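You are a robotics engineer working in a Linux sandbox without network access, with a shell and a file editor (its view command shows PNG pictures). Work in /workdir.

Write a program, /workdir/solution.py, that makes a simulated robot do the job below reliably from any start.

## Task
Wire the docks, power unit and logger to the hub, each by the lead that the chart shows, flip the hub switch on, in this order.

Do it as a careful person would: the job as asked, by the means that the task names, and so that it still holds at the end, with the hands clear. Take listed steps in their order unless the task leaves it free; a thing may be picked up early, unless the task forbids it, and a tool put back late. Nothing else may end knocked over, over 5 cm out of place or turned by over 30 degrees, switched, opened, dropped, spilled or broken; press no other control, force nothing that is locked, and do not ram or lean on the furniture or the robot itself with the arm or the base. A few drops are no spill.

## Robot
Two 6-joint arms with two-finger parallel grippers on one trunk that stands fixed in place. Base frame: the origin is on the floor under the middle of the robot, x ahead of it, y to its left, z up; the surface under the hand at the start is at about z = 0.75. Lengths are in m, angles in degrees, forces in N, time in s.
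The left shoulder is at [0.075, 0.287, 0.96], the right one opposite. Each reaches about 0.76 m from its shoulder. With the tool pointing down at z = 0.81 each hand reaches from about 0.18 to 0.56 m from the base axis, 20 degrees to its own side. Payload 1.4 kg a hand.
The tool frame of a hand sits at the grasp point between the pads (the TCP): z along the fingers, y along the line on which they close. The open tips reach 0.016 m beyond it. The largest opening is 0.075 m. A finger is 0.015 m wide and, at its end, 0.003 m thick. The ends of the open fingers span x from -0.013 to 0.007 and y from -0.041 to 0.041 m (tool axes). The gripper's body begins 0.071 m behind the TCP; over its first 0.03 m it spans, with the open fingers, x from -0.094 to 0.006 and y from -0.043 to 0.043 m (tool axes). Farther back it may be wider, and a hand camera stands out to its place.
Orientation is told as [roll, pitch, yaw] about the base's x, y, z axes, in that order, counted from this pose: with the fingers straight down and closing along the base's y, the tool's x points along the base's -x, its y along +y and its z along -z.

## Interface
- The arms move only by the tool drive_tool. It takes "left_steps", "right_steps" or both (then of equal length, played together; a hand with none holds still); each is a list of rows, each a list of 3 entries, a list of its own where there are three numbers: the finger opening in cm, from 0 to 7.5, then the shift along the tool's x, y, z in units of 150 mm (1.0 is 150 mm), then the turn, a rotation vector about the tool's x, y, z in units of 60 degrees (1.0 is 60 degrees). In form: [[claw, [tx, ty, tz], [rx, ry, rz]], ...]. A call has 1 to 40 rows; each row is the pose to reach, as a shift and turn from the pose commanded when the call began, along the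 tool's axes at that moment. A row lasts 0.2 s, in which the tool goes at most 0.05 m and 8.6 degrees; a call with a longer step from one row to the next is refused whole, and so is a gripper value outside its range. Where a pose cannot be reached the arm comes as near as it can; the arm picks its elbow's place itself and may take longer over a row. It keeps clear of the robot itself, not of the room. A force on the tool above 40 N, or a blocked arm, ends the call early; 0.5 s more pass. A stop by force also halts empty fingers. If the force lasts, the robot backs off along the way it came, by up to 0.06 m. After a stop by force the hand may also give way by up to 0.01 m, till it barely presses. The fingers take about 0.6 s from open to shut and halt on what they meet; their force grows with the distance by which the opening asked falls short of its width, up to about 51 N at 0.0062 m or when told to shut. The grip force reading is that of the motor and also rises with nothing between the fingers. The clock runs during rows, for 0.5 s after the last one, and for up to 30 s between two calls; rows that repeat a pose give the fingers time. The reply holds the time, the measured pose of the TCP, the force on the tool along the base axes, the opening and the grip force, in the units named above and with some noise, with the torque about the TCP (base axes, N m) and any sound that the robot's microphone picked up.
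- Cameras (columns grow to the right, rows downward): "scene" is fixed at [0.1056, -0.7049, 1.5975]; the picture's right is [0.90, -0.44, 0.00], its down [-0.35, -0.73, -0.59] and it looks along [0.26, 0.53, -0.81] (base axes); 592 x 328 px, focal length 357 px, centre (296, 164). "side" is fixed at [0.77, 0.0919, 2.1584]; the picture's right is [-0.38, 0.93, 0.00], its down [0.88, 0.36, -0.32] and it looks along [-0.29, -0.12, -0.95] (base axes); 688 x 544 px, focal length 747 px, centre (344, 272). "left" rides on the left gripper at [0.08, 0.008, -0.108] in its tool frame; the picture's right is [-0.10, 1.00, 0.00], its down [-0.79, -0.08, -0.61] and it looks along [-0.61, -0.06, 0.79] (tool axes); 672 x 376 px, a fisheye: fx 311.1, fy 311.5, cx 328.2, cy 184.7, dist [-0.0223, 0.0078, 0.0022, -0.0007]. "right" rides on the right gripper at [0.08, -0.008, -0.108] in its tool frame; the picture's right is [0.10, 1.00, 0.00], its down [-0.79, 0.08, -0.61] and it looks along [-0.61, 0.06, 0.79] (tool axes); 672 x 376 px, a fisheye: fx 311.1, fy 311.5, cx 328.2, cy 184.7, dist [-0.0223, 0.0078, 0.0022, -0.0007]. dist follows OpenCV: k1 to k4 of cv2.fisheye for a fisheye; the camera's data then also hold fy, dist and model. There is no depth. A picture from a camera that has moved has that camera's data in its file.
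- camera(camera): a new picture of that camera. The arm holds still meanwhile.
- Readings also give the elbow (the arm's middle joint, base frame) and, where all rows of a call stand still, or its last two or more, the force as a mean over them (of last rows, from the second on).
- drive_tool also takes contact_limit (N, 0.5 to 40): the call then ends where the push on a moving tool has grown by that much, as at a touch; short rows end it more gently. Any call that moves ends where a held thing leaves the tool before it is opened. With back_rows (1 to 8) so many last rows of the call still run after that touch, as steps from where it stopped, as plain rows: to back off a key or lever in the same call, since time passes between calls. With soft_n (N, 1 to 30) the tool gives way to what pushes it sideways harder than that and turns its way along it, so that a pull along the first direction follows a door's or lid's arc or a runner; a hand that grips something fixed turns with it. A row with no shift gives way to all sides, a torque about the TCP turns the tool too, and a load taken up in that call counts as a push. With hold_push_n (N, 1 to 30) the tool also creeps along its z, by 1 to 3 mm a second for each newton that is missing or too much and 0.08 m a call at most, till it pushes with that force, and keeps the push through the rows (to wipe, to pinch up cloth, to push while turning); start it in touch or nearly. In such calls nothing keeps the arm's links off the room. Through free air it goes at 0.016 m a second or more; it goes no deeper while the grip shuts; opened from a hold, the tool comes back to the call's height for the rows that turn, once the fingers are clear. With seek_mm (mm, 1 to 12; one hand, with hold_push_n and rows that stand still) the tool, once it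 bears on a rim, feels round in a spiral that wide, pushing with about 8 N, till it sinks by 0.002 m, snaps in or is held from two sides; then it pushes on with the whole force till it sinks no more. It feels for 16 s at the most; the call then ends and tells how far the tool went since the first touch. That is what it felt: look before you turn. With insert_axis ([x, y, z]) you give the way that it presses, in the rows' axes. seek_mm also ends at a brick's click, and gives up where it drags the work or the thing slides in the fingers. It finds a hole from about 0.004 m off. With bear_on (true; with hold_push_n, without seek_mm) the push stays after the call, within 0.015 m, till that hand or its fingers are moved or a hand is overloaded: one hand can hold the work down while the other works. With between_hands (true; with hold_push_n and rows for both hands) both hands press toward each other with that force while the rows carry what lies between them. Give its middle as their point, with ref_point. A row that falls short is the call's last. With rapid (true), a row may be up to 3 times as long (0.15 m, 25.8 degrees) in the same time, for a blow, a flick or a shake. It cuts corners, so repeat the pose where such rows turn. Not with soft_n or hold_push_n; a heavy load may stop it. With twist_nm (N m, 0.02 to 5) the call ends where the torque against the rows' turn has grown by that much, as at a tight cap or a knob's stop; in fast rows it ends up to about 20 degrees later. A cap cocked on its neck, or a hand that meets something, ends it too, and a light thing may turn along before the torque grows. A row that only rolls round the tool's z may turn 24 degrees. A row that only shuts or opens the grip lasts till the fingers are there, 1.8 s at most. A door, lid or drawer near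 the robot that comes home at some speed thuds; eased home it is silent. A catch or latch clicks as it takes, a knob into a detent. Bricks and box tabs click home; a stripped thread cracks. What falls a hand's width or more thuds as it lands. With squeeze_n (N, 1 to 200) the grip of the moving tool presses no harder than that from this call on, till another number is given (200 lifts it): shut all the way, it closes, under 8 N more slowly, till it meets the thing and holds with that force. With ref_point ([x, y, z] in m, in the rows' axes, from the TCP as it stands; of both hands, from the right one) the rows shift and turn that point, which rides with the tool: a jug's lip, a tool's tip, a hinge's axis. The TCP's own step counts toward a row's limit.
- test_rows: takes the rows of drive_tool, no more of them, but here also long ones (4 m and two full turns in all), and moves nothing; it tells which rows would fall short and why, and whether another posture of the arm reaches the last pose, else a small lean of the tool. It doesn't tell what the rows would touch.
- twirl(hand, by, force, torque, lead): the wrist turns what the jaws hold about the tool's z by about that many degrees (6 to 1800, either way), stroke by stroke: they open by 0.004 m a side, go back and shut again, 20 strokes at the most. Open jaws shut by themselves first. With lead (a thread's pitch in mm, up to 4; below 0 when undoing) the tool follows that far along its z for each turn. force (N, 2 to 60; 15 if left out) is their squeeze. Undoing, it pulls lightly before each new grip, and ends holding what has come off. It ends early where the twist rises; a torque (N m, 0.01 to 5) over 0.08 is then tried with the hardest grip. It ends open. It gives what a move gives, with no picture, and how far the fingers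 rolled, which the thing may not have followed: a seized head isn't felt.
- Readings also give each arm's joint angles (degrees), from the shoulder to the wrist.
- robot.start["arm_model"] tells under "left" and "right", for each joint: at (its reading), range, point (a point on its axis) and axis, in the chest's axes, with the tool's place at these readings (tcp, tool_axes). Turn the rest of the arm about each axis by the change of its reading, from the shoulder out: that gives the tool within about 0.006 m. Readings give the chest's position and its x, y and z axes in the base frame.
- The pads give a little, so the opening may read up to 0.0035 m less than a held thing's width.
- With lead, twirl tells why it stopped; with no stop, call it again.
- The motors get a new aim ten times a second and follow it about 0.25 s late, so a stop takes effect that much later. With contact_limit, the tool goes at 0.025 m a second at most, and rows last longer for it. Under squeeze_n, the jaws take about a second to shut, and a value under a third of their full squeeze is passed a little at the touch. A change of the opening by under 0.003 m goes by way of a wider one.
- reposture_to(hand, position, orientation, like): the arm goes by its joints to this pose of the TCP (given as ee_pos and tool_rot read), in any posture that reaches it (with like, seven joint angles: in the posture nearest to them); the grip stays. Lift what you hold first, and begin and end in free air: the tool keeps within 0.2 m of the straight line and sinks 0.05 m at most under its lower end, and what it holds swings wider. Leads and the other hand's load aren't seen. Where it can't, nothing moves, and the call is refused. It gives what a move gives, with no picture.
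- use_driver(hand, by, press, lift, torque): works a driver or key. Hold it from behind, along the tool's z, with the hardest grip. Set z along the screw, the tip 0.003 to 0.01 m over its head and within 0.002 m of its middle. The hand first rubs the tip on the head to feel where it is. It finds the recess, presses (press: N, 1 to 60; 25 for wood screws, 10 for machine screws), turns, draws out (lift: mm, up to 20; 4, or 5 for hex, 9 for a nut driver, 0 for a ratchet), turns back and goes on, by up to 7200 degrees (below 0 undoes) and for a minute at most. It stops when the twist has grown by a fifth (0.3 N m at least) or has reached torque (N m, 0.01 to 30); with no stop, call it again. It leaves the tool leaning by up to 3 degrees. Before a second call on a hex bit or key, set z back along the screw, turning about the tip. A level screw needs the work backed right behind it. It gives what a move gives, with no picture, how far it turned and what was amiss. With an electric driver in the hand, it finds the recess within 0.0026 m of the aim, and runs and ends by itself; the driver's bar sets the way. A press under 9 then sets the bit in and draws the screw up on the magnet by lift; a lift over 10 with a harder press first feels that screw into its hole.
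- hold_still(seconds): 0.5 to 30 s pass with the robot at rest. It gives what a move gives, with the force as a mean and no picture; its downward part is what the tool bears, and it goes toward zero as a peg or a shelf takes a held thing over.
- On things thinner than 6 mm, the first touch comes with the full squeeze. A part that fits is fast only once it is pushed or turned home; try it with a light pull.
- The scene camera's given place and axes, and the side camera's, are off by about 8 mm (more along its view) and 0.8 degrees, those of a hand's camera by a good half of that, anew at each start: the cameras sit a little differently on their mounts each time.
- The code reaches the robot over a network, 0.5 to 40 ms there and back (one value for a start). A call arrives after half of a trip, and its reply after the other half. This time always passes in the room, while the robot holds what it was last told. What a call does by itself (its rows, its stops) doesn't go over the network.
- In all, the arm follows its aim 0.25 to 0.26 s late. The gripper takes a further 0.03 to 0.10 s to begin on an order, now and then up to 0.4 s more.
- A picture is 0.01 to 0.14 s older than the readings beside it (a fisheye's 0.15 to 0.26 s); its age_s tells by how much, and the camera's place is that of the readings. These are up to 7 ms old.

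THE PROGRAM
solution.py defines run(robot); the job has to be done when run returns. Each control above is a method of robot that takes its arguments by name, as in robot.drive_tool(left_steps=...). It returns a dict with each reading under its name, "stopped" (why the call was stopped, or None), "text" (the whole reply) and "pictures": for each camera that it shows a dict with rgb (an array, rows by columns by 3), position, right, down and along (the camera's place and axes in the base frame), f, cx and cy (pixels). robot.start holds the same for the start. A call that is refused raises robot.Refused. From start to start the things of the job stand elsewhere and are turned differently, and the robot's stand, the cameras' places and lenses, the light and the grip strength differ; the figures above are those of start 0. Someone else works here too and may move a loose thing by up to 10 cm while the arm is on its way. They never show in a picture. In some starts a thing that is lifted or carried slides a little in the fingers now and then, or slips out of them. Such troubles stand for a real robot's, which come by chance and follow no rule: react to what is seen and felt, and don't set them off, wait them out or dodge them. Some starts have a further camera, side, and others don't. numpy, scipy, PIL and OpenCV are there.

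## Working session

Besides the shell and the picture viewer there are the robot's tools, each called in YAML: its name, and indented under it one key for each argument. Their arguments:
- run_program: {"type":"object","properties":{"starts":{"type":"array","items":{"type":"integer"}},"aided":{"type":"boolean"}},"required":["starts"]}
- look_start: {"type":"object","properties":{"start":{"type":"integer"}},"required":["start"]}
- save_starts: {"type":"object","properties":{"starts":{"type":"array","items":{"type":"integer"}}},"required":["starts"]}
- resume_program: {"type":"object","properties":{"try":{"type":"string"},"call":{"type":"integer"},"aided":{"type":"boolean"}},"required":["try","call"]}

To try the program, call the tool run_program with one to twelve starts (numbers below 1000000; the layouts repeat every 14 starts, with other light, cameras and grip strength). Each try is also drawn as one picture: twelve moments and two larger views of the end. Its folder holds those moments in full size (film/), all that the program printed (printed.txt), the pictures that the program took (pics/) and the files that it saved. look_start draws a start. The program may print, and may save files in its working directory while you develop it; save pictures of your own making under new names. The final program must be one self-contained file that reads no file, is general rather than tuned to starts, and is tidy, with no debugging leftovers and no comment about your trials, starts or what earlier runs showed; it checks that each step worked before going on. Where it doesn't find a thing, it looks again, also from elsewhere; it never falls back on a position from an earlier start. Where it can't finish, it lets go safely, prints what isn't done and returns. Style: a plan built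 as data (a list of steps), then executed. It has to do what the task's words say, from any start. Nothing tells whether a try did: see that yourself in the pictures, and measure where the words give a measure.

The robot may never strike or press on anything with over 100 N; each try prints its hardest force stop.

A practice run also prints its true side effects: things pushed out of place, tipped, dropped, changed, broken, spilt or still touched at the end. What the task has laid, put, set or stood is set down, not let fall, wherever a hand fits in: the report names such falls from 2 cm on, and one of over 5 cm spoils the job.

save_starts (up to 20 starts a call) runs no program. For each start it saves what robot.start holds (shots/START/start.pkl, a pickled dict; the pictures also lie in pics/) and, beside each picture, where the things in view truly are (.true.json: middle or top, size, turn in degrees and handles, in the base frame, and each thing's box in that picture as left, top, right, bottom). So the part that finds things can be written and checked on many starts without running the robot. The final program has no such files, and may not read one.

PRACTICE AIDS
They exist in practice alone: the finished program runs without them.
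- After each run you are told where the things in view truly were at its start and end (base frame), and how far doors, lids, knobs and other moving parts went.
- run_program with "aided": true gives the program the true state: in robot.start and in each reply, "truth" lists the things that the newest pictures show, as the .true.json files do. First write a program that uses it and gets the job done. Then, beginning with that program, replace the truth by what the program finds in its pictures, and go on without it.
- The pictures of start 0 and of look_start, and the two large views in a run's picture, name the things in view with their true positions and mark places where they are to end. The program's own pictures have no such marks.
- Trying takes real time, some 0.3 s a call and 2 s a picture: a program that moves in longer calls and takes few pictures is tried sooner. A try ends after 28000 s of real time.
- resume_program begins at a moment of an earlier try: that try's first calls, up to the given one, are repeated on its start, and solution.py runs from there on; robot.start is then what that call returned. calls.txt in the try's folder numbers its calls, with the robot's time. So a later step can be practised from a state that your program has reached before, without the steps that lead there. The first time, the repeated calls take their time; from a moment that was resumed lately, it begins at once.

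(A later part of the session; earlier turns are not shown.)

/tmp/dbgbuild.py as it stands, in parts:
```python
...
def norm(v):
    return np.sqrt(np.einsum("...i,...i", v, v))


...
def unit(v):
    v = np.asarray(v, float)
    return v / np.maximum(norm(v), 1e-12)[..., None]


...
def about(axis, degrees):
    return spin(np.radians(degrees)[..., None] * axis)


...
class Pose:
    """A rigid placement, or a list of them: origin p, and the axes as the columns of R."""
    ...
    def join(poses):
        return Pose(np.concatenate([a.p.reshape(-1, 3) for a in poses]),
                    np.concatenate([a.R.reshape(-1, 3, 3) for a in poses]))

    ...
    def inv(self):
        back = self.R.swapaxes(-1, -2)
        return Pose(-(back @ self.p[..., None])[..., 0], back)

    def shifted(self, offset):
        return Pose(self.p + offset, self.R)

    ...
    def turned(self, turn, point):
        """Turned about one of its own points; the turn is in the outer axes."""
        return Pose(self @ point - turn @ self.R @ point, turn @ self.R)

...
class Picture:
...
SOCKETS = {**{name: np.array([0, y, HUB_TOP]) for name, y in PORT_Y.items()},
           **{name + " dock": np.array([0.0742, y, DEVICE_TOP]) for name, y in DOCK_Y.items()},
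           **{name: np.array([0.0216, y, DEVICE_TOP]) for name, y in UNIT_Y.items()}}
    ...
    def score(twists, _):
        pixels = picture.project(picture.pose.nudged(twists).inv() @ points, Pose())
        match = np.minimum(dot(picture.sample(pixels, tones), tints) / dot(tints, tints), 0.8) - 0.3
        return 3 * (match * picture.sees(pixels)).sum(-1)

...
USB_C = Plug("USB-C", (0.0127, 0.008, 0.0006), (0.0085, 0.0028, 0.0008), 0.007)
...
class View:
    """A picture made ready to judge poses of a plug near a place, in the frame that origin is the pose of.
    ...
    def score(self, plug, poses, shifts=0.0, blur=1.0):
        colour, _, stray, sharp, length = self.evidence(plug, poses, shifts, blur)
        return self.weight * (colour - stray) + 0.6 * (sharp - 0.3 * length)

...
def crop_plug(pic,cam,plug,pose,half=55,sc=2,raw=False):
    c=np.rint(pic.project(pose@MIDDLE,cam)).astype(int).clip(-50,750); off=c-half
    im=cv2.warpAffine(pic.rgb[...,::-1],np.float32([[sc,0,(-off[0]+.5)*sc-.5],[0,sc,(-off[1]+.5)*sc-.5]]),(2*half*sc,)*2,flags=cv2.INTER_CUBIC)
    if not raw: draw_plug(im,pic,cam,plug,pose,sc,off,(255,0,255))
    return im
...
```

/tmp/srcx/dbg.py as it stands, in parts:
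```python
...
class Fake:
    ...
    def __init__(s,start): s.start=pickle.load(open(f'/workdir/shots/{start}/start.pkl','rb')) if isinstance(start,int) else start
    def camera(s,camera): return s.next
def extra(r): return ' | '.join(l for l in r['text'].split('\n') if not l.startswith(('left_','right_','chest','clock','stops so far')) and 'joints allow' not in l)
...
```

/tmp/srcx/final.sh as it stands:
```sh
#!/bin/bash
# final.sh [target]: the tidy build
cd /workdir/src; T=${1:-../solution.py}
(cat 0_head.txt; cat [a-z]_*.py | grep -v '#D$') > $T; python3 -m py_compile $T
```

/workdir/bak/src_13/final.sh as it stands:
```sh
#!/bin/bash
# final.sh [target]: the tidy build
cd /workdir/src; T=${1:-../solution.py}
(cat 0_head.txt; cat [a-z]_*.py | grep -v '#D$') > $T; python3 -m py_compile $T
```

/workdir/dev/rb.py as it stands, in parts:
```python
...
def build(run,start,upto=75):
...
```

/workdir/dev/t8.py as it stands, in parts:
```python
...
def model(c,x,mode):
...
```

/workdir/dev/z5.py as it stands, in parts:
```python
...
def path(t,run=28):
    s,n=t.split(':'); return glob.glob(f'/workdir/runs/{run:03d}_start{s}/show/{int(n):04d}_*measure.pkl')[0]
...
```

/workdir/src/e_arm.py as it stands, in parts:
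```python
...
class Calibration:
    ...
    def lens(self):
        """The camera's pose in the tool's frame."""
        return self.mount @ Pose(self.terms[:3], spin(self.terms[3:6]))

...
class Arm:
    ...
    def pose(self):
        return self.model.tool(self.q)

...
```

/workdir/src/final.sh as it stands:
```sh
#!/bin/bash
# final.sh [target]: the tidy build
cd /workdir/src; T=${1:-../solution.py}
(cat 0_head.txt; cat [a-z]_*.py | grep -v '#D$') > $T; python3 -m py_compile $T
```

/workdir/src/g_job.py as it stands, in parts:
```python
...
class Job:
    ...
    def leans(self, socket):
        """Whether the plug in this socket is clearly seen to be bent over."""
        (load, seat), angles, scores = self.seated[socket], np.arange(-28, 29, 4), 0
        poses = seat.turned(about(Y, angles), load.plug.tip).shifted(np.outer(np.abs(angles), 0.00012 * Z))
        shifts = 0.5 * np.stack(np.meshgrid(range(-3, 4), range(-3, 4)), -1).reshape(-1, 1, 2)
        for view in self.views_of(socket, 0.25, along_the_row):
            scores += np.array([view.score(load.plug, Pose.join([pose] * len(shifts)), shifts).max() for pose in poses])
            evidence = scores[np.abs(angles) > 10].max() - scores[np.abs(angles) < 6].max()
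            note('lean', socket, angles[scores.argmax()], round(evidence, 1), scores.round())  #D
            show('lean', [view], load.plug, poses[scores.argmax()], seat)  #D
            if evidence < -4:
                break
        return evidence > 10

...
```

```bash
cd /workdir/dev; cat > ln6.py <<'E'
from rb import *
ims=[]
run=sys.argv[1]
for start in map(int,sys.argv[2:]):
    job,look=build(run,start)
    ns=sorted(int(os.path.basename(f).split('_')[0]) for f in glob.glob(f'/workdir/runs/{run}_start{start}/pics/*.png'))[-12:-2]
    for n in ns:
        arm,pic=look(n)
        gaze=pic.pose.R@S.unit(arm.model.lens().inv().R@S.GAZE)
        c=max(S.DOCK_Y,key=lambda c:S.unit(S.SOCKETS[c+' dock']+0.014*S.Z-pic.pose.p)@gaze)
        seat=S.Pose(S.SOCKETS[c+' dock'],S.DOWN); mid=seat.p+0.014*S.Z; sight=S.unit(mid-pic.pose.p)
        if abs(sight[1])<0.5 or sight@gaze<0.93 or S.norm(mid-pic.pose.p)>0.42: continue
        view=S.View(pic,c,mid-0.02*sight); angles=np.arange(-28,29,4)
        poses=seat.turned(S.about(S.Y,angles),S.USB_C.tip).shifted(np.outer(np.abs(angles),0.00012*S.Z))
        shifts=0.5*np.stack(np.meshgrid(range(-3,4),range(-3,4)),-1).reshape(-1,1,2)
        sc=np.array([view.score(S.USB_C,S.Pose.join([p]*len(shifts)),shifts).max() for p in poses])
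        print(start,n,c.ljust(6),sight.round(2),round(S.norm(mid-pic.pose.p),2),pic.quality,angles[sc.argmax()],round(sc[np.abs(angles)>10].max()-sc[np.abs(angles)<6].max(),1),sc.round())
        if start==113 and c=='green': ims+= [S.crop_plug(pic,view.camera,S.USB_C,p,40,5) for p in (seat,poses[sc.argmax()])]
if ims: cv2.imwrite('/workdir/view/a.png',np.hstack(ims))
E
(timeout 250 python3 ln6.py 057 113 107 108 > /tmp/l1.txt &  timeout 250 python3 ln6.py 057 109 110 111 112 > /tmp/l2.txt; wait); cat /tmp/l1.txt /tmp/l2.txt
```

```text
113 1457 red    [ 0.03 -0.91 -0.4 ] 0.26 (34, 0.59) 0 -28.9 [-27. -19. -16. -19. -14.   3.  22.  37.  33.  18.   8.   5. -16. -22. -22.]
113 1462 yellow [ 0.   -0.91 -0.41] 0.31 (31, 0.52) 4 -14.2 [-11.  -2.   2.   4.   2.  12.  18.  25.  26.  21.  12.   5.  -5. -12. -14.]
109 1074 blue   [ 0.78 -0.56 -0.28] 0.36 (33, 0.8) 4 -6.0 [-4. -1.  4. 11. 14. 21. 23. 23. 23. 23. 17. 12. 11. 10.  7.]
Traceback (most recent call last):
  File "/workdir/dev/ln6.py", line 8, in <module>
    arm,pic=look(n)
            ~~~~^^^
  File "/workdir/dev/rb.py", line 21, in <lambda>
    return job,lambda n:look([f for f in fs if int(os.path.basename(f).split('_')[0])==n][0])
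                        ~~~~^^^^^^^^^^^^^^^^^^^^^^^^^^^^^^^^^^^^^^^^^^^^^^^^^^^^^^^^^^^^^^^^^
  File "/workdir/dev/rb.py", line 17, in look
    robot.next={'pictures':{hand:d},'text':''}; return arm,arm.look()
                                                           ~~~~~~~~^^
  File "/tmp/dbgbuild.py", line 1225, in look
    self.rig.call("hold_still", seconds=1.5)
    ~~~~~~~~~~~~~^^^^^^^^^^^^^^^^^^^^^^^^^^^
  File "/tmp/dbgbuild.py", line 2456, in _logged
    r=_call(self,name,**a); COUNT[0]+=1
  File "/tmp/dbgbuild.py", line 1258, in call
    reply = getattr(self.robot, name)(**arguments)
            ~~~~~~~^^^^^^^^^^^^^^^^^^
AttributeError: 'Fake' object has no attribute 'hold_still'
Traceback (most recent call last):
  File "/workdir/dev/ln6.py", line 8, in <module>
    arm,pic=look(n)
            ~~~~^^^
  File "/workdir/dev/rb.py", line 21, in <lambda>
    return job,lambda n:look([f for f in fs if int(os.path.basename(f).split('_')[0])==n][0])
                        ~~~~^^^^^^^^^^^^^^^^^^^^^^^^^^^^^^^^^^^^^^^^^^^^^^^^^^^^^^^^^^^^^^^^^
  File "/workdir/dev/rb.py", line 17, in look
    robot.next={'pictures':{hand:d},'text':''}; return arm,arm.look()
                                                           ~~~~~~~~^^
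  File "/tmp/dbgbuild.py", line 1225, in look
    self.rig.call("hold_still", seconds=1.5)
    ~~~~~~~~~~~~~^^^^^^^^^^^^^^^^^^^^^^^^^^^
  File "/tmp/dbgbuild.py", line 2456, in _logged
    r=_call(self,name,**a); COUNT[0]+=1
  File "/tmp/dbgbuild.py", line 1258, in call
    reply = getattr(self.robot, name)(**arguments)
            ~~~~~~~^^^^^^^^^^^^^^^^^^
AttributeError: 'Fake' object has no attribute 'hold_still'
```

View /workdir/view/a.png

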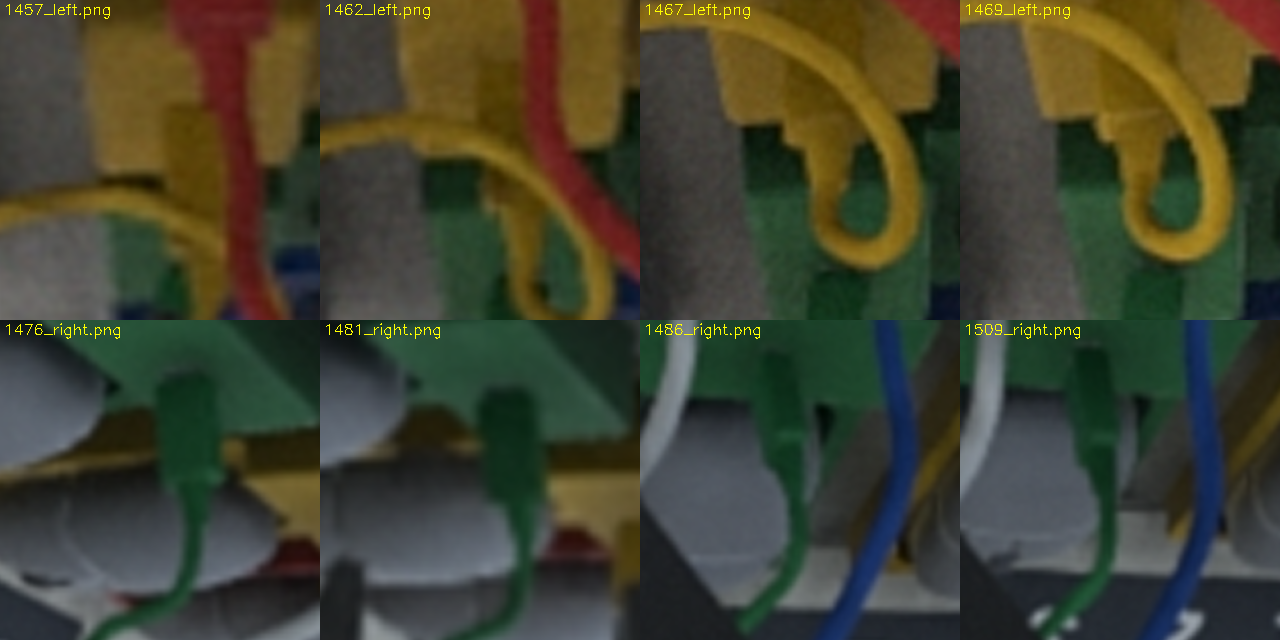

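```bash
cd /workdir/dev; sed -i "s/    def camera(s,camera): return s.next/    def camera(s,camera): return s.next\n    def hold_still(s,seconds): return {'text':''}/" ../src/dbg.py; (timeout 250 python3 ln6.py 057 113 107 108 > /tmp/l1.txt &  timeout 250 python3 ln6.py 057 109 110 111 112 > /tmp/l2.txt; wait); cat /tmp/l1.txt /tmp/l2.txt
```

```text
113 1457 red    [ 0.03 -0.91 -0.4 ] 0.26 (34, 0.59) 0 -28.9 [-27. -19. -16. -19. -14.   3.  22.  37.  33.  18.   8.   5. -16. -22. -22.]
113 1462 yellow [ 0.   -0.91 -0.41] 0.31 (31, 0.52) 4 -14.2 [-11.  -2.   2.   4.   2.  12.  18.  25.  26.  21.  12.   5.  -5. -12. -14.]
113 1467 green  [-0.04 -0.91 -0.41] 0.31 (19, 0.35) 4 -9.3 [-25. -18. -15.  -9.   1.  15.  23.  23.  25.  21.  16.   9.   6.  -1.  -1.]
113 1469 green  [-0.03 -0.91 -0.41] 0.31 (29, 0.54) -8 3.7 [-13.  -6.   7.  24.  31.  33.  27.  22.  18.  10.   1. -10.  -6.  -5.  -8.]
113 1476 green  [ 0.48  0.78 -0.4 ] 0.31 (78, 0.68) -12 4.2 [ -1.   6.  12.  23.  29.  28.  25.  18.  11.   2.  -4. -11. -14. -15. -14.]
113 1481 blue   [ 0.47  0.77 -0.43] 0.32 (74, 0.76) 0 -10.0 [-5. -6. -3.  0. 10. 12. 17. 20. 19. 16. 10.  5.  2. -4. -7.]
107 1275 red    [-0.04 -0.9  -0.44] 0.25 (32, 0.48) 0 -39.4 [-25. -23. -18.  -7.  -1.  10.  25.  38.  37.  15.  -5. -20. -18. -23. -28.]
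107 1277 red    [-0.04 -0.9  -0.44] 0.25 (30, 0.45) 0 -40.7 [-24. -24. -22.  -8.  -2.  10.  25.  39.  37.  12.  -7. -19. -20. -25. -26.]
107 1282 yellow [ 0.   -0.91 -0.41] 0.25 (35, 0.64) 0 -32.1 [-15.  -5.   6.   9.  24.  40.  52.  56.  33.   8.  -8. -11. -22. -23. -29.]
107 1287 blue   [ 0.41 -0.84 -0.35] 0.42 (57, 0.56) 0 -5.5 [ 1.  0. -2.  3. 11. 15. 20. 21. 21. 19. 15. 12. 10.  4.  1.]
107 1294 green  [ 0.02  0.92 -0.39] 0.28 (39, 0.65) 4 -14.3 [-24. -18. -17.  -9.  -6.  -4.   6.  24.  28.  23.  14.  12.   2. -13. -15.]
107 1299 blue   [ 0.02  0.91 -0.4 ] 0.26 (35, 0.66) 0 -21.1 [-22. -12.  -3.  -1.   6.  24.  44.  49.  48.  42.  28.  22.   5.  -5.  -5.]
108 1275 blue   [ 0.16  0.94 -0.32] 0.27 (28, 0.42) 4 -28.0 [-17. -19.  -5.   6.  23.  40.  50.  56.  57.  42.  29.  18.   8.   7.   4.]
108 1302 red    [-0.05 -0.93 -0.35] 0.27 (41, 0.6) 0 -34.4 [-32. -27. -19.  -3.   8.  19.  38.  43.  36.   9.  -6. -20. -26. -24. -29.]
108 1305 yellow [ 0.01 -0.92 -0.39] 0.28 (36, 0.6) 0 -4.3 [-19.  -6.  -1.   1.  -0.   1.   5.   5.   4.  -6. -14. -16. -24. -28. -25.]
108 1311 yellow [ 0.49 -0.8  -0.36] 0.34 (90, 0.68) 4 -2.5 [ 7.  9. 16. 20. 26. 26. 26. 27. 28. 28. 26. 19. 12.  5.  2.]
108 1316 green  [ 0.43 -0.81 -0.39] 0.4 (73, 0.64) 0 -6.6 [-3. -2. -1.  3.  8. 12. 13. 14. 14.  7.  2. -4. -8. -9. -7.]
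108 1321 blue   [-0.01  0.91 -0.42] 0.25 (38, 0.64) 0 -35.3 [-29. -24. -10.  -7.   1.  24.  38.  53.  51.  37.  18.   4.  -6. -15. -13.]
109 1074 blue   [ 0.78 -0.56 -0.28] 0.36 (33, 0.8) 4 -6.0 [-4. -1.  4. 11. 14. 21. 23. 23. 23. 23. 17. 12. 11. 10.  7.]
109 1115 red    [ 0.23 -0.89 -0.38] 0.28 (51, 0.74) 0 -30.9 [-11.  -8.  -4.   7.  15.  28.  46.  46.  37.  23.   9.  -0.  -1.  -4.  -5.]
109 1120 yellow [ 0.16 -0.91 -0.38] 0.33 (49, 0.72) 4 -15.5 [-2. -1.  3.  6. 16. 27. 35. 40. 40. 34. 25. 14.  4. -3. -3.]
109 1125 blue   [ 0.28 -0.91 -0.29] 0.42 (55, 0.7) -4 -4.7 [ 2.  4. 11. 18. 25. 31. 33. 32. 31. 29. 28. 21. 13.  8.  8.]
109 1132 green  [ 0.17  0.91 -0.39] 0.26 (31, 0.52) 0 -34.2 [-24. -26. -20.  -9.   3.  20.  35.  37.  32.  17.   2. -10. -19. -22. -26.]
109 1134 green  [ 0.17  0.91 -0.39] 0.26 (24, 0.4) 0 -29.2 [-28. -27. -18.  -7.   8.  22.  34.  37.  29.  10.  -5. -15. -22. -23. -28.]
109 1139 blue   [ 0.24  0.9  -0.37] 0.32 (40, 0.56) 0 -14.7 [-13. -13. -10.  -4.   4.  13.  20.  33.  31.  26.  19.   7.   5.   0.  -5.]
110 1660 red    [-0.17 -0.92 -0.36] 0.27 (49, 0.6) 0 -33.4 [-35. -28. -23. -14.  -1.  12.  36.  48.  46.  31.  15.  -4. -14. -23. -26.]
110 1663 yellow [ 0.03 -0.92 -0.39] 0.33 (35, 0.64) 4 -10.0 [  8.  10.   9.   7.  13.  19.  25.  30.  32.  30.  22.  13.   1.  -7. -12.]
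110 1668 yellow [ 0.49 -0.79 -0.37] 0.33 (86, 0.67) 4 -8.9 [11. 11.  9.  8. 12. 18. 23. 29. 29. 27. 21. 17.  8.  2.  6.]
110 1673 green  [-0.08 -0.91 -0.39] 0.33 (42, 0.65) 4 -10.2 [-15. -13.  -7.   8.  18.  21.  24.  28.  29.  20.  10.  -0.  -5.  -9.  -8.]
110 1680 green  [-0.06  0.91 -0.4 ] 0.26 (45, 0.65) 0 -32.5 [-42. -41. -32. -21.  -7.   6.  21.  30.  29.  10.  -3. -16. -23. -26. -31.]
110 1685 blue   [-0.05  0.9  -0.42] 0.26 (43, 0.7) 0 -35.4 [-22. -21. -18.   0.  18.  34.  46.  54.  50.  33.  14.  -0.  -2.  -9.  -8.]
111 1251 red    [ 0.2  -0.89 -0.4 ] 0.25 (46, 0.71) 4 -36.5 [-29. -30. -26. -19.  -6.  14.  31.  42.  42.  24.   6.  -6. -15. -27. -27.]
111 1256 yellow [ 0.   -0.91 -0.42] 0.32 (32, 0.54) 4 -15.6 [ -7.   0.   3.   6.   7.  12.  20.  24.  31.  21.  15.   7.  -3. -12. -12.]
111 1261 green  [ 0.44 -0.81 -0.39] 0.33 (56, 0.62) -4 -10.8 [-10. -10.  -6.   1.   5.  11.  16.  15.  14.  11.   5.  -4. -12. -15. -18.]
111 1268 blue   [ 0.18  0.91 -0.36] 0.26 (40, 0.67) 4 -31.8 [-20. -14. -12.  -9.  10.  25.  40.  51.  53.  35.  21.  10.  -3.  -8. -10.]
112 1195 red    [ 0.18  0.97 -0.13] 0.39 (58, 0.75) 0 -8.2 [-16. -15.  -7.   8.  21.  29.  36.  36.  35.  32.  28.  26.  18.  11.   9.]
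112 1219 red    [ 0.47 -0.75 -0.46] 0.32 (88, 0.82) 0 -15.1 [-10.  -6.  -9.  -7.  -1.   5.  11.  16.  14.  10.   1.  -5.  -8. -11. -10.]
112 1222 yellow [ 0.41 -0.8  -0.43] 0.25 (41, 0.51) 0 -24.8 [-62. -59. -53. -51. -44. -43. -36. -20. -20. -33. -45. -50. -54. -55. -56.]
112 1224 yellow [ 0.41 -0.8  -0.43] 0.25 (42, 0.51) 4 -24.7 [-61. -60. -54. -51. -47. -45. -40. -23. -21. -38. -46. -50. -57. -62. -59.]
112 1229 green  [ 0.43 -0.81 -0.41] 0.32 (47, 0.64) 0 -16.0 [ -6.  -8.  -8.  -2.   3.  12.  20.  23.  22.  14.   7.  -2. -12. -12. -14.]
112 1236 blue   [ 0.14  0.9  -0.42] 0.28 (37, 0.7) 0 -19.4 [-23. -17.  -6.   5.  17.  28.  38.  43.  39.  33.  23.  22.  11.   4.  -3.]
```

View /workdir/view/a.png

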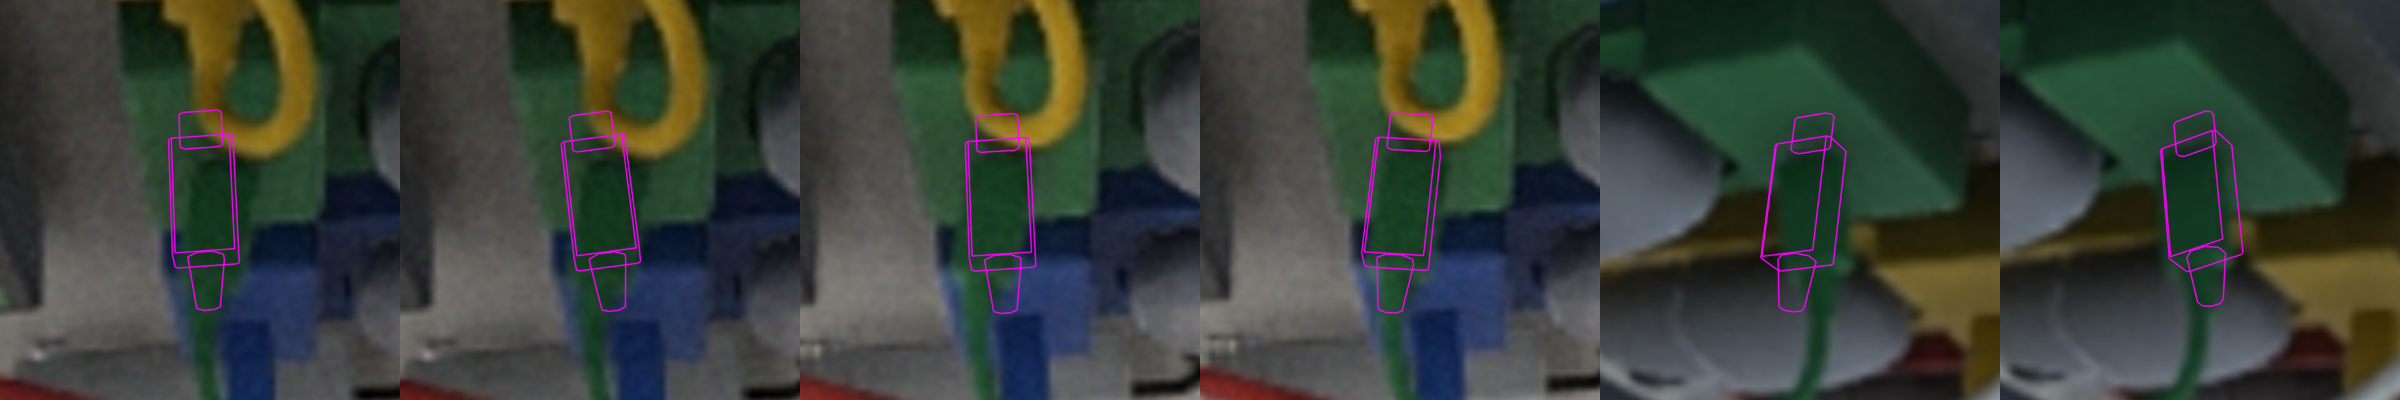

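```bash
cd /workdir; sed -i 's/        return evidence > 10$/        return evidence > 4/' src/g_job.py; src/final.sh; diff solution.py bak/final_3.py; cp -r src bak/src_14; cp solution.py bak/final_4.py; python3 - <<'E'
import cv2,glob,numpy as np
ims=[]
for s in range(107,114):
    im=cv2.imread(sorted(glob.glob(f'/workdir/runs/057_start{s}/film/*.png'))[-1]); ims.append(im); print(im.shape)
ims.append(ims[0]*0)
cv2.imwrite('/workdir/view/a.png',np.vstack([np.hstack(ims[i:i+2]) for i in range(0,8,2)]))
E
```

```text
2209c2209
<         return evidence > 4
---
>         return evidence > 10
(400, 640, 3)
(400, 640, 3)
(400, 640, 3)
(400, 640, 3)
(400, 640, 3)
(400, 640, 3)
(400, 640, 3)
```

View /workdir/view/a.png

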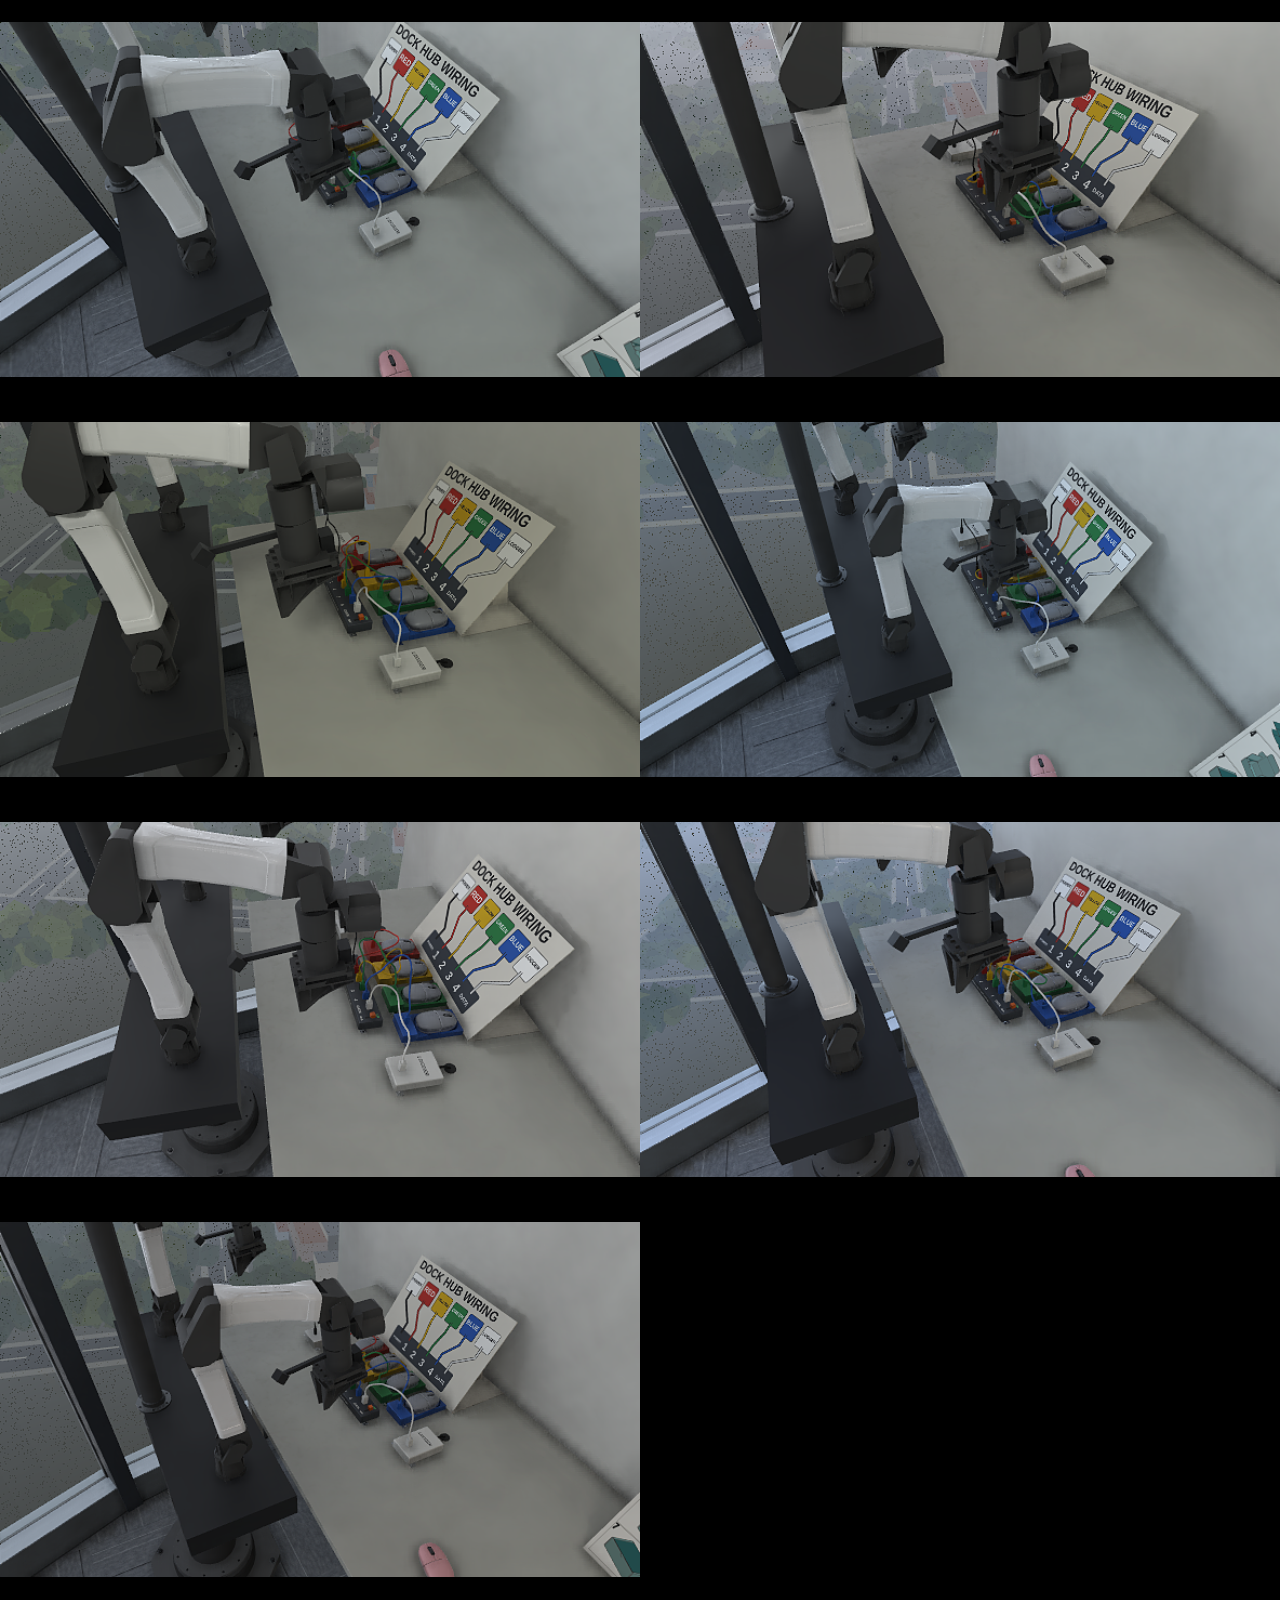

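run_program:
  starts: [114,115,116,117,118,119,120]

```text
start 114: the program ran to its end; ended at 1860 s after 1515 calls; force stops 0; side effects: none; picture: runs/059_start114/film.png
truly, at the start (base frame, m): red lead middle [0.317, 0.222, 0.752]; red plug middle [0.365, 0.065, 0.754], turned -163.0 degrees; red plug middle [0.27, 0.378, 0.754], turned 14.0 degrees; yellow lead middle [0.251, -0.175, 0.752]; yellow plug middle [0.265, -0.011, 0.754], turned -5.0 degrees; yellow plug middle [0.238, -0.339, 0.754], turned 175.0 degrees; green lead middle [0.306, 0.115, 0.753]; green plug middle [0.312, -0.05, 0.754], turned -178.0 degrees; green plug middle [0.31, 0.279, 0.755], turned -3.0 degrees; blue lead middle [0.33, -0.307, 0.752]; blue plug middle [0.336, -0.142, 0.754], turned -2.0 degrees; blue plug middle [0.323, -0.471, 0.754], turned 178.0 degrees; black lead middle [0.428, 0.124, 0.753]; black plug middle [0.405, -0.039, 0.755], turned 172.0 degrees; black plug middle [0.452, 0.288, 0.755], turned -8.0 degrees; white lead middle [0.417, -0.269, 0.753]
truly, at the end (base frame, m): red lead middle [0.548, 0.033, 0.845]; red plug middle [0.488, 0.011, 0.791], turned 178.0 degrees; red plug middle [0.563, 0.11, 0.792], turned -178.0 degrees; yellow lead middle [0.545, 0.022, 0.812]; yellow plug middle [0.488, -0.024, 0.791], turned -1.0 degrees; yellow plug middle [0.563, 0.01, 0.792], turned -180.0 degrees; green lead middle [0.507, -0.062, 0.871]; green plug middle [0.488, -0.057, 0.791], turned 180.0 degrees; green plug middle [0.563, -0.09, 0.793], turned 179.0 degrees; blue lead middle [0.563, -0.125, 0.811]; blue plug middle [0.488, -0.091, 0.791], turned 178.0 degrees; blue plug middle [0.563, -0.19, 0.792], turned 178.0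 degrees; black lead middle [0.5, 0.169, 0.83]; black plug middle [0.488, 0.046, 0.793], turned 166.0 degrees; black plug middle [0.51, 0.235, 0.791], turned 30.0 degrees; white lead middle [0.489, -0.218, 0.862]
Plugged the yellow lead into '2'.
Setback: there is no room on the plug for the other hand.
Plugged the yellow lead into 'yellow dock'.
Plugged the green lead into '3'.
Plugged the green lead into 'green dock'.
Plugged the red lead into '1'.
Plugged the red lead into 'red dock'.
Plugged the blue lead into '4'.
Plugged the blue lead into 'blue dock'.
Plugged the black lead into 'POWER'.
Setback: there is no room on the plug for the other hand.
Setback: the right arm has no free way.
Setback: the right arm has no free way.
Setback: the black plug did not go into 'power unit'.
Setback: the fingers are 4.6 mm apart, which does not fit the plug.
Plugged the black lead into 'power unit'.
Plugged the white lead into 'DATA'.
Plugged the white lead into 'logger'.
All six leads snapped in at both ends, and the switch is on.

start 115: the program ran to its end; ended at 1533 s after 1259 calls; force stops 0; side effects: none; picture: runs/059_start115/film.png
truly, at the start (base frame, m): red lead middle [0.354, 0.172, 0.752]; red plug middle [0.367, 0.008, 0.754], turned -175.0 degrees; red plug middle [0.34, 0.335, 0.754], turned 5.0 degrees; yellow lead middle [0.245, -0.224, 0.752]; yellow plug middle [0.236, -0.059, 0.754], turned 3.0 degrees; yellow plug middle [0.255, -0.388, 0.754], turned -177.0 degrees; green lead middle [0.319, 0.243, 0.752]; green plug middle [0.339, 0.08, 0.754], turned -166.0 degrees; green plug middle [0.316, 0.406, 0.754], turned 0.0 degrees; blue lead middle [0.319, -0.28, 0.752]; blue plug middle [0.336, -0.116, 0.754], turned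 -6.0 degrees; blue plug middle [0.301, -0.443, 0.754], turned 174.0 degrees; black lead middle [0.288, 0.192, 0.753]; black plug middle [0.303, 0.027, 0.755], turned -174.0 degrees; black plug middle [0.274, 0.356, 0.755], turned 7.0 degrees; white lead middle [0.409, -0.264, 0.753]
truly, at the end (base frame, m): red lead middle [0.53, 0.077, 0.838]; red plug middle [0.487, 0.012, 0.792], turned 180.0 degrees; red plug middle [0.563, 0.11, 0.792], turned 178.0 degrees; yellow lead middle [0.511, -0.045, 0.827]; yellow plug middle [0.486, -0.023, 0.792], turned 1.0 degrees; yellow plug middle [0.563, 0.01, 0.792], turned 3.0 degrees; green lead middle [0.518, -0.059, 0.845]; green plug middle [0.488, -0.057, 0.791], turned -178.0 degrees; green plug middle [0.564, -0.09, 0.793], turned 177.0 degrees; blue lead middle [0.551, -0.112, 0.848]; blue plug middle [0.488, -0.091, 0.791], turned -2.0 degrees; blue plug middle [0.563, -0.19, 0.792], turned -3.0 degrees; black lead middle [0.497, 0.141, 0.866]; black plug middle [0.487, 0.045, 0.791], turned 165.0 degrees; black plug middle [0.509, 0.235, 0.791], turned 120.0 degrees; white lead middle [0.493, -0.213, 0.849]
Plugged the yellow lead into '2'.
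Setback: there is no room on the plug for the other hand.
Plugged the yellow lead into 'yellow dock'.
Plugged the green lead into '3'.
Plugged the green lead into 'green dock'.
Plugged the red lead into '1'.
Plugged the red lead into 'red dock'.
Plugged the blue lead into '4'.
Plugged the blue lead into 'blue dock'.
Plugged the black lead into 'POWER'.
Plugged the black lead into 'power unit'.
Plugged the white lead into 'logger'.
Setback: the fingers are 11.1 mm apart, which does not fit the plug.
Plugged the white lead into 'DATA'.
All six leads snapped in at both ends, and the switch is on.

start 116: the program ran to its end; ended at 1566 s after 1267 calls; force stops 0; side effects: none; picture: runs/059_start116/film.png
truly, at the start (base frame, m): red lead middle [0.416, 0.067, 0.754]; red plug middle [0.354, -0.085, 0.754], turned 160.0 degrees; red plug middle [0.467, 0.222, 0.754], turned -15.0 degrees; yellow lead middle [0.383, -0.378, 0.752]; yellow plug middle [0.382, -0.213, 0.754], turned 1.0 degrees; yellow plug middle [0.385, -0.542, 0.754], turned -179.0 degrees; green lead middle [0.29, 0.105, 0.752]; green plug middle [0.292, -0.06, 0.754], turned -180.0 degrees; green plug middle [0.29, 0.269, 0.754], turned 0.0 degrees; blue lead middle [0.291, -0.241, 0.752]; blue plug middle [0.251, -0.081, 0.754], turned 14.0 degrees; blue plug middle [0.329, -0.4, 0.754], turned -166.0 degrees; black lead middle [0.427, 0.167, 0.753]; black plug middle [0.441, 0.003, 0.755], turned -174.0 degrees; black plug middle [0.429, 0.332, 0.755], turned -4.0 degrees; white lead middle [0.445, -0.36, 0.753]
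truly, at the end (base frame, m): red lead middle [0.558, -0.016, 0.859]; red plug middle [0.488, -0.039, 0.791], turned 2.0 degrees; red plug middle [0.563, 0.06, 0.792], turned -1.0 degrees; yellow lead middle [0.541, -0.086, 0.792]; yellow plug middle [0.489, -0.074, 0.792], turned 0.0 degrees; yellow plug middle [0.562, -0.04, 0.793], turned 2.0 degrees; green lead middle [0.511, -0.125, 0.877]; green plug middle [0.488, -0.107, 0.791], turned -180.0 degrees; green plug middle [0.563, -0.14, 0.792], turned -1.0 degrees; blue lead middle [0.547, -0.181, 0.827]; blue plug middle [0.487, -0.141, 0.792], turned -1.0 degrees; blue plug middle [0.563, -0.24, 0.792], turned 0.0 degrees; black lead middle [0.504, 0.089, 0.868]; black plug middle [0.488, -0.005, 0.791], turned 165.0 degrees; black plug middle [0.51, 0.185, 0.791], turned 30.0 degrees; white lead middle [0.511, -0.257, 0.858]
Plugged the yellow lead into '2'.
Setback: the yellow plug has turned in the fingers.
Plugged the yellow lead into 'yellow dock'.
Plugged the green lead into '3'.
Plugged the green lead into 'green dock'.
Plugged the red lead into '1'.
Setback: the fingers are 0.0 mm apart, which does not fit the plug.
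Plugged the red lead into 'red dock'.
Plugged the blue lead into '4'.
Plugged the blue lead into 'blue dock'.
Plugged the black lead into 'power unit'.
Plugged the black lead into 'POWER'.
Setback: the fingers are 0.0 mm apart, which does not fit the plug.
Setback: the fingers are 0.0 mm apart, which does not fit the plug.
Plugged the white lead into 'logger'.
Setback: something holds the hand back.
Plugged the white lead into 'DATA'.
All six leads snapped in at both ends, and the switch is on.

start 117: the program ran to its end; ended at 3159 s after 2569 calls; force stops 0; side effects: none; picture: runs/059_start117/film.png
truly, at the start (base frame, m): red lead middle [0.376, 0.118, 0.752]; red plug middle [0.377, -0.047, 0.754], turned -180.0 degrees; red plug middle [0.375, 0.282, 0.754], turned 0.0 degrees; yellow lead middle [0.269, -0.348, 0.757]; yellow plug middle [0.298, -0.185, 0.755], turned -9.0 degrees; yellow plug middle [0.246, -0.51, 0.754], turned 171.0 degrees; green lead middle [0.312, 0.112, 0.752]; green plug middle [0.32, -0.053, 0.754], turned -177.0 degrees; green plug middle [0.305, 0.276, 0.754], turned 3.0 degrees; blue lead middle [0.277, -0.234, 0.752]; blue plug middle [0.286, -0.07, 0.754], turned -3.0 degrees; blue plug middle [0.266, -0.398, 0.754], turned 177.0 degrees; black lead middle [0.402, 0.026, 0.753]; black plug middle [0.376, -0.137, 0.755], turned 171.0 degrees; black plug middle [0.429, 0.189, 0.755], turned -9.0 degrees; white lead middle [0.41, -0.383, 0.753]
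truly, at the end (base frame, m): red lead middle [0.557, -0.06, 0.863]; red plug middle [0.488, -0.09, 0.792], turned 0.0 degrees; red plug middle [0.563, 0.01, 0.792], turned -1.0 degrees; yellow lead middle [0.564, -0.128, 0.84]; yellow plug middle [0.488, -0.123, 0.791], turned -178.0 degrees; yellow plug middle [0.565, -0.09, 0.793], turned 2.0 degrees; green lead middle [0.542, -0.133, 0.852]; green plug middle [0.488, -0.157, 0.791], turned 180.0 degrees; green plug middle [0.563, -0.19, 0.792], turned -1.0 degrees; blue lead middle [0.565, -0.211, 0.817]; blue plug middle [0.488, -0.191, 0.791], turned 179.0 degrees; blue plug middle [0.563, -0.29, 0.792], turned 178.0 degrees; black lead middle [0.505, 0.035, 0.864]; black plug middle [0.488, -0.055, 0.791], turned 76.0 degrees; black plug middle [0.51, 0.135, 0.791], turned 1.0 degrees; white lead middle [0.504, -0.331, 0.826]
Plugged the yellow lead into '2'.
Plugged the yellow lead into 'yellow dock'.
The socket '2' is empty again.
Plugged the yellow lead into '2'.
Plugged the green lead into '3'.
Plugged the green lead into 'green dock'.
Plugged the red lead into '1'.
Plugged the red lead into 'red dock'.
Plugged the blue lead into '4'.
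Plugged the blue lead into 'blue dock'.
Plugged the black lead into 'POWER'.
Plugged the black lead into 'power unit'.
Setback: there is no room on the plug for the other hand.
Plugged the white lead into 'DATA'.
Setback: the white plug has turned in the fingers.
Setback: the fingers are 10.7 mm apart, which does not fit the plug.
Setback: the fingers are 10.6 mm apart, which does not fit the plug.
Setback: the fingers are 10.6 mm apart, which does not fit the plug.
Setback: the white plug lies where no hand can take it.
The socket 'DATA' is empty again.
Plugged the white lead into 'DATA'.
Setback: the fingers are 10.7 mm apart, which does not fit the plug.
Setback: there is no room on the plug for the other hand.
Setback: the fingers are 8.2 mm apart, which does not fit the plug.
Setback: the white plug did not go into 'logger'.
Setback: there is no room on the plug for the other hand.
Setback: the fingers are 10.4 mm apart, which does not fit the plug.
Setback: the fingers are 10.6 mm apart, which does not fit the plug.
Setback: the fingers are 10.6 mm apart, which does not fit the plug.
Plugged the white lead into 'logger'.
The socket 'green dock' is empty again.
The socket 'DATA' is empty again.
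Setback: the green lead's USB-C plug was not found.
The socket '3' is empty again.
Plugged the green lead into '3'.
Plugged the green lead into 'green dock'.
Setback: the white lead's USB-B plug was not found.
The socket 'logger' is empty again.
Plugged the white lead into 'logger'.
Plugged the white lead into 'DATA'.
All six leads snapped in at both ends, and the switch is on.

start 118: the program ran to its end; ended at 1561 s after 1293 calls; force stops 0; side effects: none; picture: runs/059_start118/film.png
truly, at the start (base frame, m): red lead middle [0.312, 0.044, 0.752]; red plug middle [0.32, -0.119, 0.754], turned -173.0 degrees; red plug middle [0.309, 0.208, 0.754], turned 2.0 degrees; yellow lead middle [0.337, -0.246, 0.754]; yellow plug middle [0.396, -0.093, 0.754], turned -19.0 degrees; yellow plug middle [0.29, -0.402, 0.754], turned 168.0 degrees; green lead middle [0.339, 0.122, 0.752]; green plug middle [0.344, -0.042, 0.754], turned -172.0 degrees; green plug middle [0.352, 0.285, 0.754], turned -6.0 degrees; blue lead middle [0.321, -0.346, 0.752]; blue plug middle [0.305, -0.182, 0.754], turned 10.0 degrees; blue plug middle [0.314, -0.51, 0.754], turned 171.0 degrees; black lead middle [0.47, 0.065, 0.753]; black plug middle [0.469, -0.101, 0.755], turned 179.0 degrees; black plug middle [0.472, 0.23, 0.755], turned -1.0 degrees; white lead middle [0.467, -0.403, 0.753]
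truly, at the end (base frame, m): red lead middle [0.542, -0.04, 0.813]; red plug middle [0.537, -0.088, 0.791], turned -180.0 degrees; red plug middle [0.612, 0.011, 0.792], turned 1.0 degrees; yellow lead middle [0.561, -0.14, 0.818]; yellow plug middle [0.538, -0.123, 0.791], turned 0.0 degrees; yellow plug middle [0.613, -0.09, 0.793], turned -2.0 degrees; green lead middle [0.588, -0.123, 0.827]; green plug middle [0.537, -0.157, 0.791], turned 180.0 degrees; green plug middle [0.613, -0.189, 0.792], turned 177.0 degrees; blue lead middle [0.611, -0.223, 0.808]; blue plug middle [0.538, -0.19, 0.791], turned 179.0 degrees; blue plug middle [0.612, -0.29, 0.792], turned 178.0 degrees; black lead middle [0.555, 0.039, 0.864]; black plug middle [0.537, -0.054, 0.791], turned 154.0 degrees; black plug middle [0.559, 0.136, 0.791], turned 119.0 degrees; white lead middle [0.58, -0.309, 0.834]
Plugged the yellow lead into '2'.
Plugged the yellow lead into 'yellow dock'.
Plugged the green lead into '3'.
Plugged the green lead into 'green dock'.
Plugged the red lead into '1'.
Plugged the red lead into 'red dock'.
Plugged the blue lead into '4'.
Plugged the blue lead into 'blue dock'.
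Plugged the black lead into 'power unit'.
Plugged the black lead into 'POWER'.
Setback: the fingers are 0.0 mm apart, which does not fit the plug.
Plugged the white lead into 'DATA'.
Plugged the white lead into 'logger'.
All six leads snapped in at both ends, and the switch is on.

start 119: the program ran to its end; ended at 1520 s after 1251 calls; force stops 0; side effects: none; picture: runs/059_start119/film.png
truly, at the start (base frame, m): red lead middle [0.452, 0.1, 0.752]; red plug middle [0.41, -0.059, 0.754], turned 166.0 degrees; red plug middle [0.491, 0.259, 0.754], turned -14.0 degrees; yellow lead middle [0.46, -0.307, 0.753]; yellow plug middle [0.45, -0.142, 0.754], turned 9.0 degrees; yellow plug middle [0.503, -0.466, 0.754], turned -171.0 degrees; green lead middle [0.313, 0.02, 0.752]; green plug middle [0.289, -0.143, 0.754], turned 171.0 degrees; green plug middle [0.338, 0.182, 0.754], turned -9.0 degrees; blue lead middle [0.348, -0.313, 0.752]; blue plug middle [0.361, -0.149, 0.754], turned -5.0 degrees; blue plug middle [0.334, -0.477, 0.754], turned 175.0 degrees; black lead middle [0.437, 0.107, 0.754]; black plug middle [0.474, -0.054, 0.755], turned -169.0 degrees; black plug middle [0.407, 0.269, 0.755], turned 9.0 degrees; white lead middle [0.463, -0.415, 0.753]
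truly, at the end (base frame, m): red lead middle [0.608, -0.067, 0.853]; red plug middle [0.538, -0.088, 0.791], turned 1.0 degrees; red plug middle [0.612, 0.011, 0.792], turned 0.0 degrees; yellow lead middle [0.581, -0.082, 0.798]; yellow plug middle [0.538, -0.122, 0.791], turned -2.0 degrees; yellow plug middle [0.612, -0.089, 0.792], turned 179.0 degrees; green lead middle [0.583, -0.131, 0.859]; green plug middle [0.537, -0.156, 0.791], turned 179.0 degrees; green plug middle [0.613, -0.189, 0.793], turned 177.0 degrees; blue lead middle [0.609, -0.234, 0.806]; blue plug middle [0.538, -0.19, 0.791], turned 179.0 degrees; blue plug middle [0.613, -0.289, 0.792], turned 179.0 degrees; black lead middle [0.554, 0.037, 0.864]; black plug middle [0.537, -0.054, 0.791], turned 104.0 degrees; black plug middle [0.559, 0.135, 0.791], turned 120.0 degrees; white lead middle [0.525, -0.328, 0.831]
Plugged the yellow lead into '2'.
Plugged the yellow lead into 'yellow dock'.
Plugged the green lead into '3'.
Plugged the green lead into 'green dock'.
Plugged the red lead into '1'.
Plugged the red lead into 'red dock'.
Plugged the blue lead into '4'.
Setback: something holds the hand back.
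Plugged the blue lead into 'blue dock'.
Plugged the black lead into 'power unit'.
Plugged the black lead into 'POWER'.
Plugged the white lead into 'logger'.
Plugged the white lead into 'DATA'.
All six leads snapped in at both ends, and the switch is on.

start 120: the program ran to its end; ended at 3415 s after 2239 calls; force stops 1, the hardest at 300 N; side effects: none; picture: runs/059_start120/film.png
truly, at the start (base frame, m): red lead middle [0.29, 0.063, 0.752]; red plug middle [0.308, -0.1, 0.754], turned -173.0 degrees; red plug middle [0.271, 0.226, 0.754], turned 6.0 degrees; yellow lead middle [0.236, -0.393, 0.752]; yellow plug middle [0.272, -0.232, 0.754], turned -12.0 degrees; yellow plug middle [0.202, -0.553, 0.754], turned 168.0 degrees; green lead middle [0.333, 0.218, 0.752]; green plug middle [0.387, 0.063, 0.754], turned -161.0 degrees; green plug middle [0.281, 0.373, 0.754], turned 19.0 degrees; blue lead middle [0.209, -0.232, 0.753]; blue plug middle [0.177, -0.071, 0.754], turned 11.0 degrees; blue plug middle [0.241, -0.393, 0.755], turned -168.0 degrees; black lead middle [0.261, 0.131, 0.753]; black plug middle [0.282, -0.033, 0.755], turned -175.0 degrees; black plug middle [0.234, 0.294, 0.755], turned 10.0 degrees; white lead middle [0.325, -0.333, 0.753]
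truly, at the end (base frame, m): red lead middle [0.269, 0.061, 0.752]; red plug middle [0.304, -0.1, 0.754], turned -162.0 degrees; red plug middle [0.252, 0.224, 0.754], turned 4.0 degrees; yellow lead middle [0.312, 0.188, 0.776]; yellow plug middle [0.296, 0.264, 0.759], turned 138.0 degrees; yellow plug middle [0.368, 0.189, 0.754], turned -46.0 degrees; green lead middle [0.264, 0.131, 0.756]; green plug middle [0.367, 0.059, 0.755], turned -87.0 degrees; green plug middle [0.309, 0.252, 0.755], turned -52.0 degrees; blue lead middle [0.203, -0.235, 0.752]; blue plug middle [0.14, -0.084, 0.754], turned 25.0 degrees; blue plug middle [0.24, -0.393, 0.754], turned -174.0 degrees; black lead middle [0.246, 0.132, 0.753]; black plug middle [0.262, -0.032, 0.755], turned -178.0 degrees; black plug middle [0.224, 0.296, 0.755], turned 6.0 degrees; white lead middle [0.326, -0.333, 0.753]
ock'.
The socket 'yellow dock' is empty again.
The socket '2' is empty again.
Setback: the yellow lead's USB-A plug was not found.
Setback: the fingers are 0.0 mm apart, which does not fit the plug.
Setback: the yellow plug is no longer where it was.
Setback: the yellow plug is no longer where it was.
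Setback: the fingers are 0.0 mm apart, which does not fit the plug.
Setback: the fingers are 0.0 mm apart, which does not fit the plug.
Setback: the yellow lead's USB-C plug was not found.
Setback: the fingers are 0.0 mm apart, which does not fit the plug.
Setback: the yellow lead's USB-C plug was not found.
Setback: the yellow plug is no longer where it was.
Setback: the yellow plug is no longer where it was.
Setback: the fingers are 8.5 mm apart, which does not fit the plug.
Plugged the yellow lead into '2'.
Setback: the yellow lead's USB-C plug was not found.
The socket '2' is empty again.
Setback: the yellow lead's USB-C plug was not found.
Setback: the yellow plug is no longer where it was.
Setback: the yellow lead's USB-C plug was not found.
Setback: the fingers are 2.0 mm apart, which does not fit the plug.
Setback: the fingers are 2.0 mm apart, which does not fit the plug.
Setback: the yellow plug is no longer where it was.
Setback: the fingers are 2.4 mm apart, which does not fit the plug.
Setback: the fingers are 0.7 mm apart, which does not fit the plug.
Setback: the yellow plug is no longer where it was.
Setback: the yellow lead's USB-C plug was not found.
Setback: the yellow plug is no longer where it was.
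Setback: the yellow plug is no longer where it was.
Setback: the yellow plug is no longer where it was.
Setback: the yellow plug is no longer where it was.
Setback: the yellow plug is no longer where it was.
Setback: the fingers are 3.7 mm apart, which does not fit the plug.
Setback: the yellow plug is no longer where it was.
Setback: the fingers are 0.3 mm apart, which does not fit the plug.
Setback: the fingers are 0.7 mm apart, which does not fit the plug.
Setback: the yellow plug is no longer where it was.
Setback: the yellow plug is no longer where it was.
Setback: the yellow plug is no longer where it was.
Setback: the fingers are 3.1 mm apart, which does not fit the plug.
Stopped: the yellow plug did not get into 'yellow dock'. Not done: wire yellow, wire green, wire red, wire blue, wire black, wire white, straighten, switch_on
Sockets still empty: POWER, 1, 2, 3, 4, DATA, red dock, yellow dock, green dock, blue dock, power unit, logger
```

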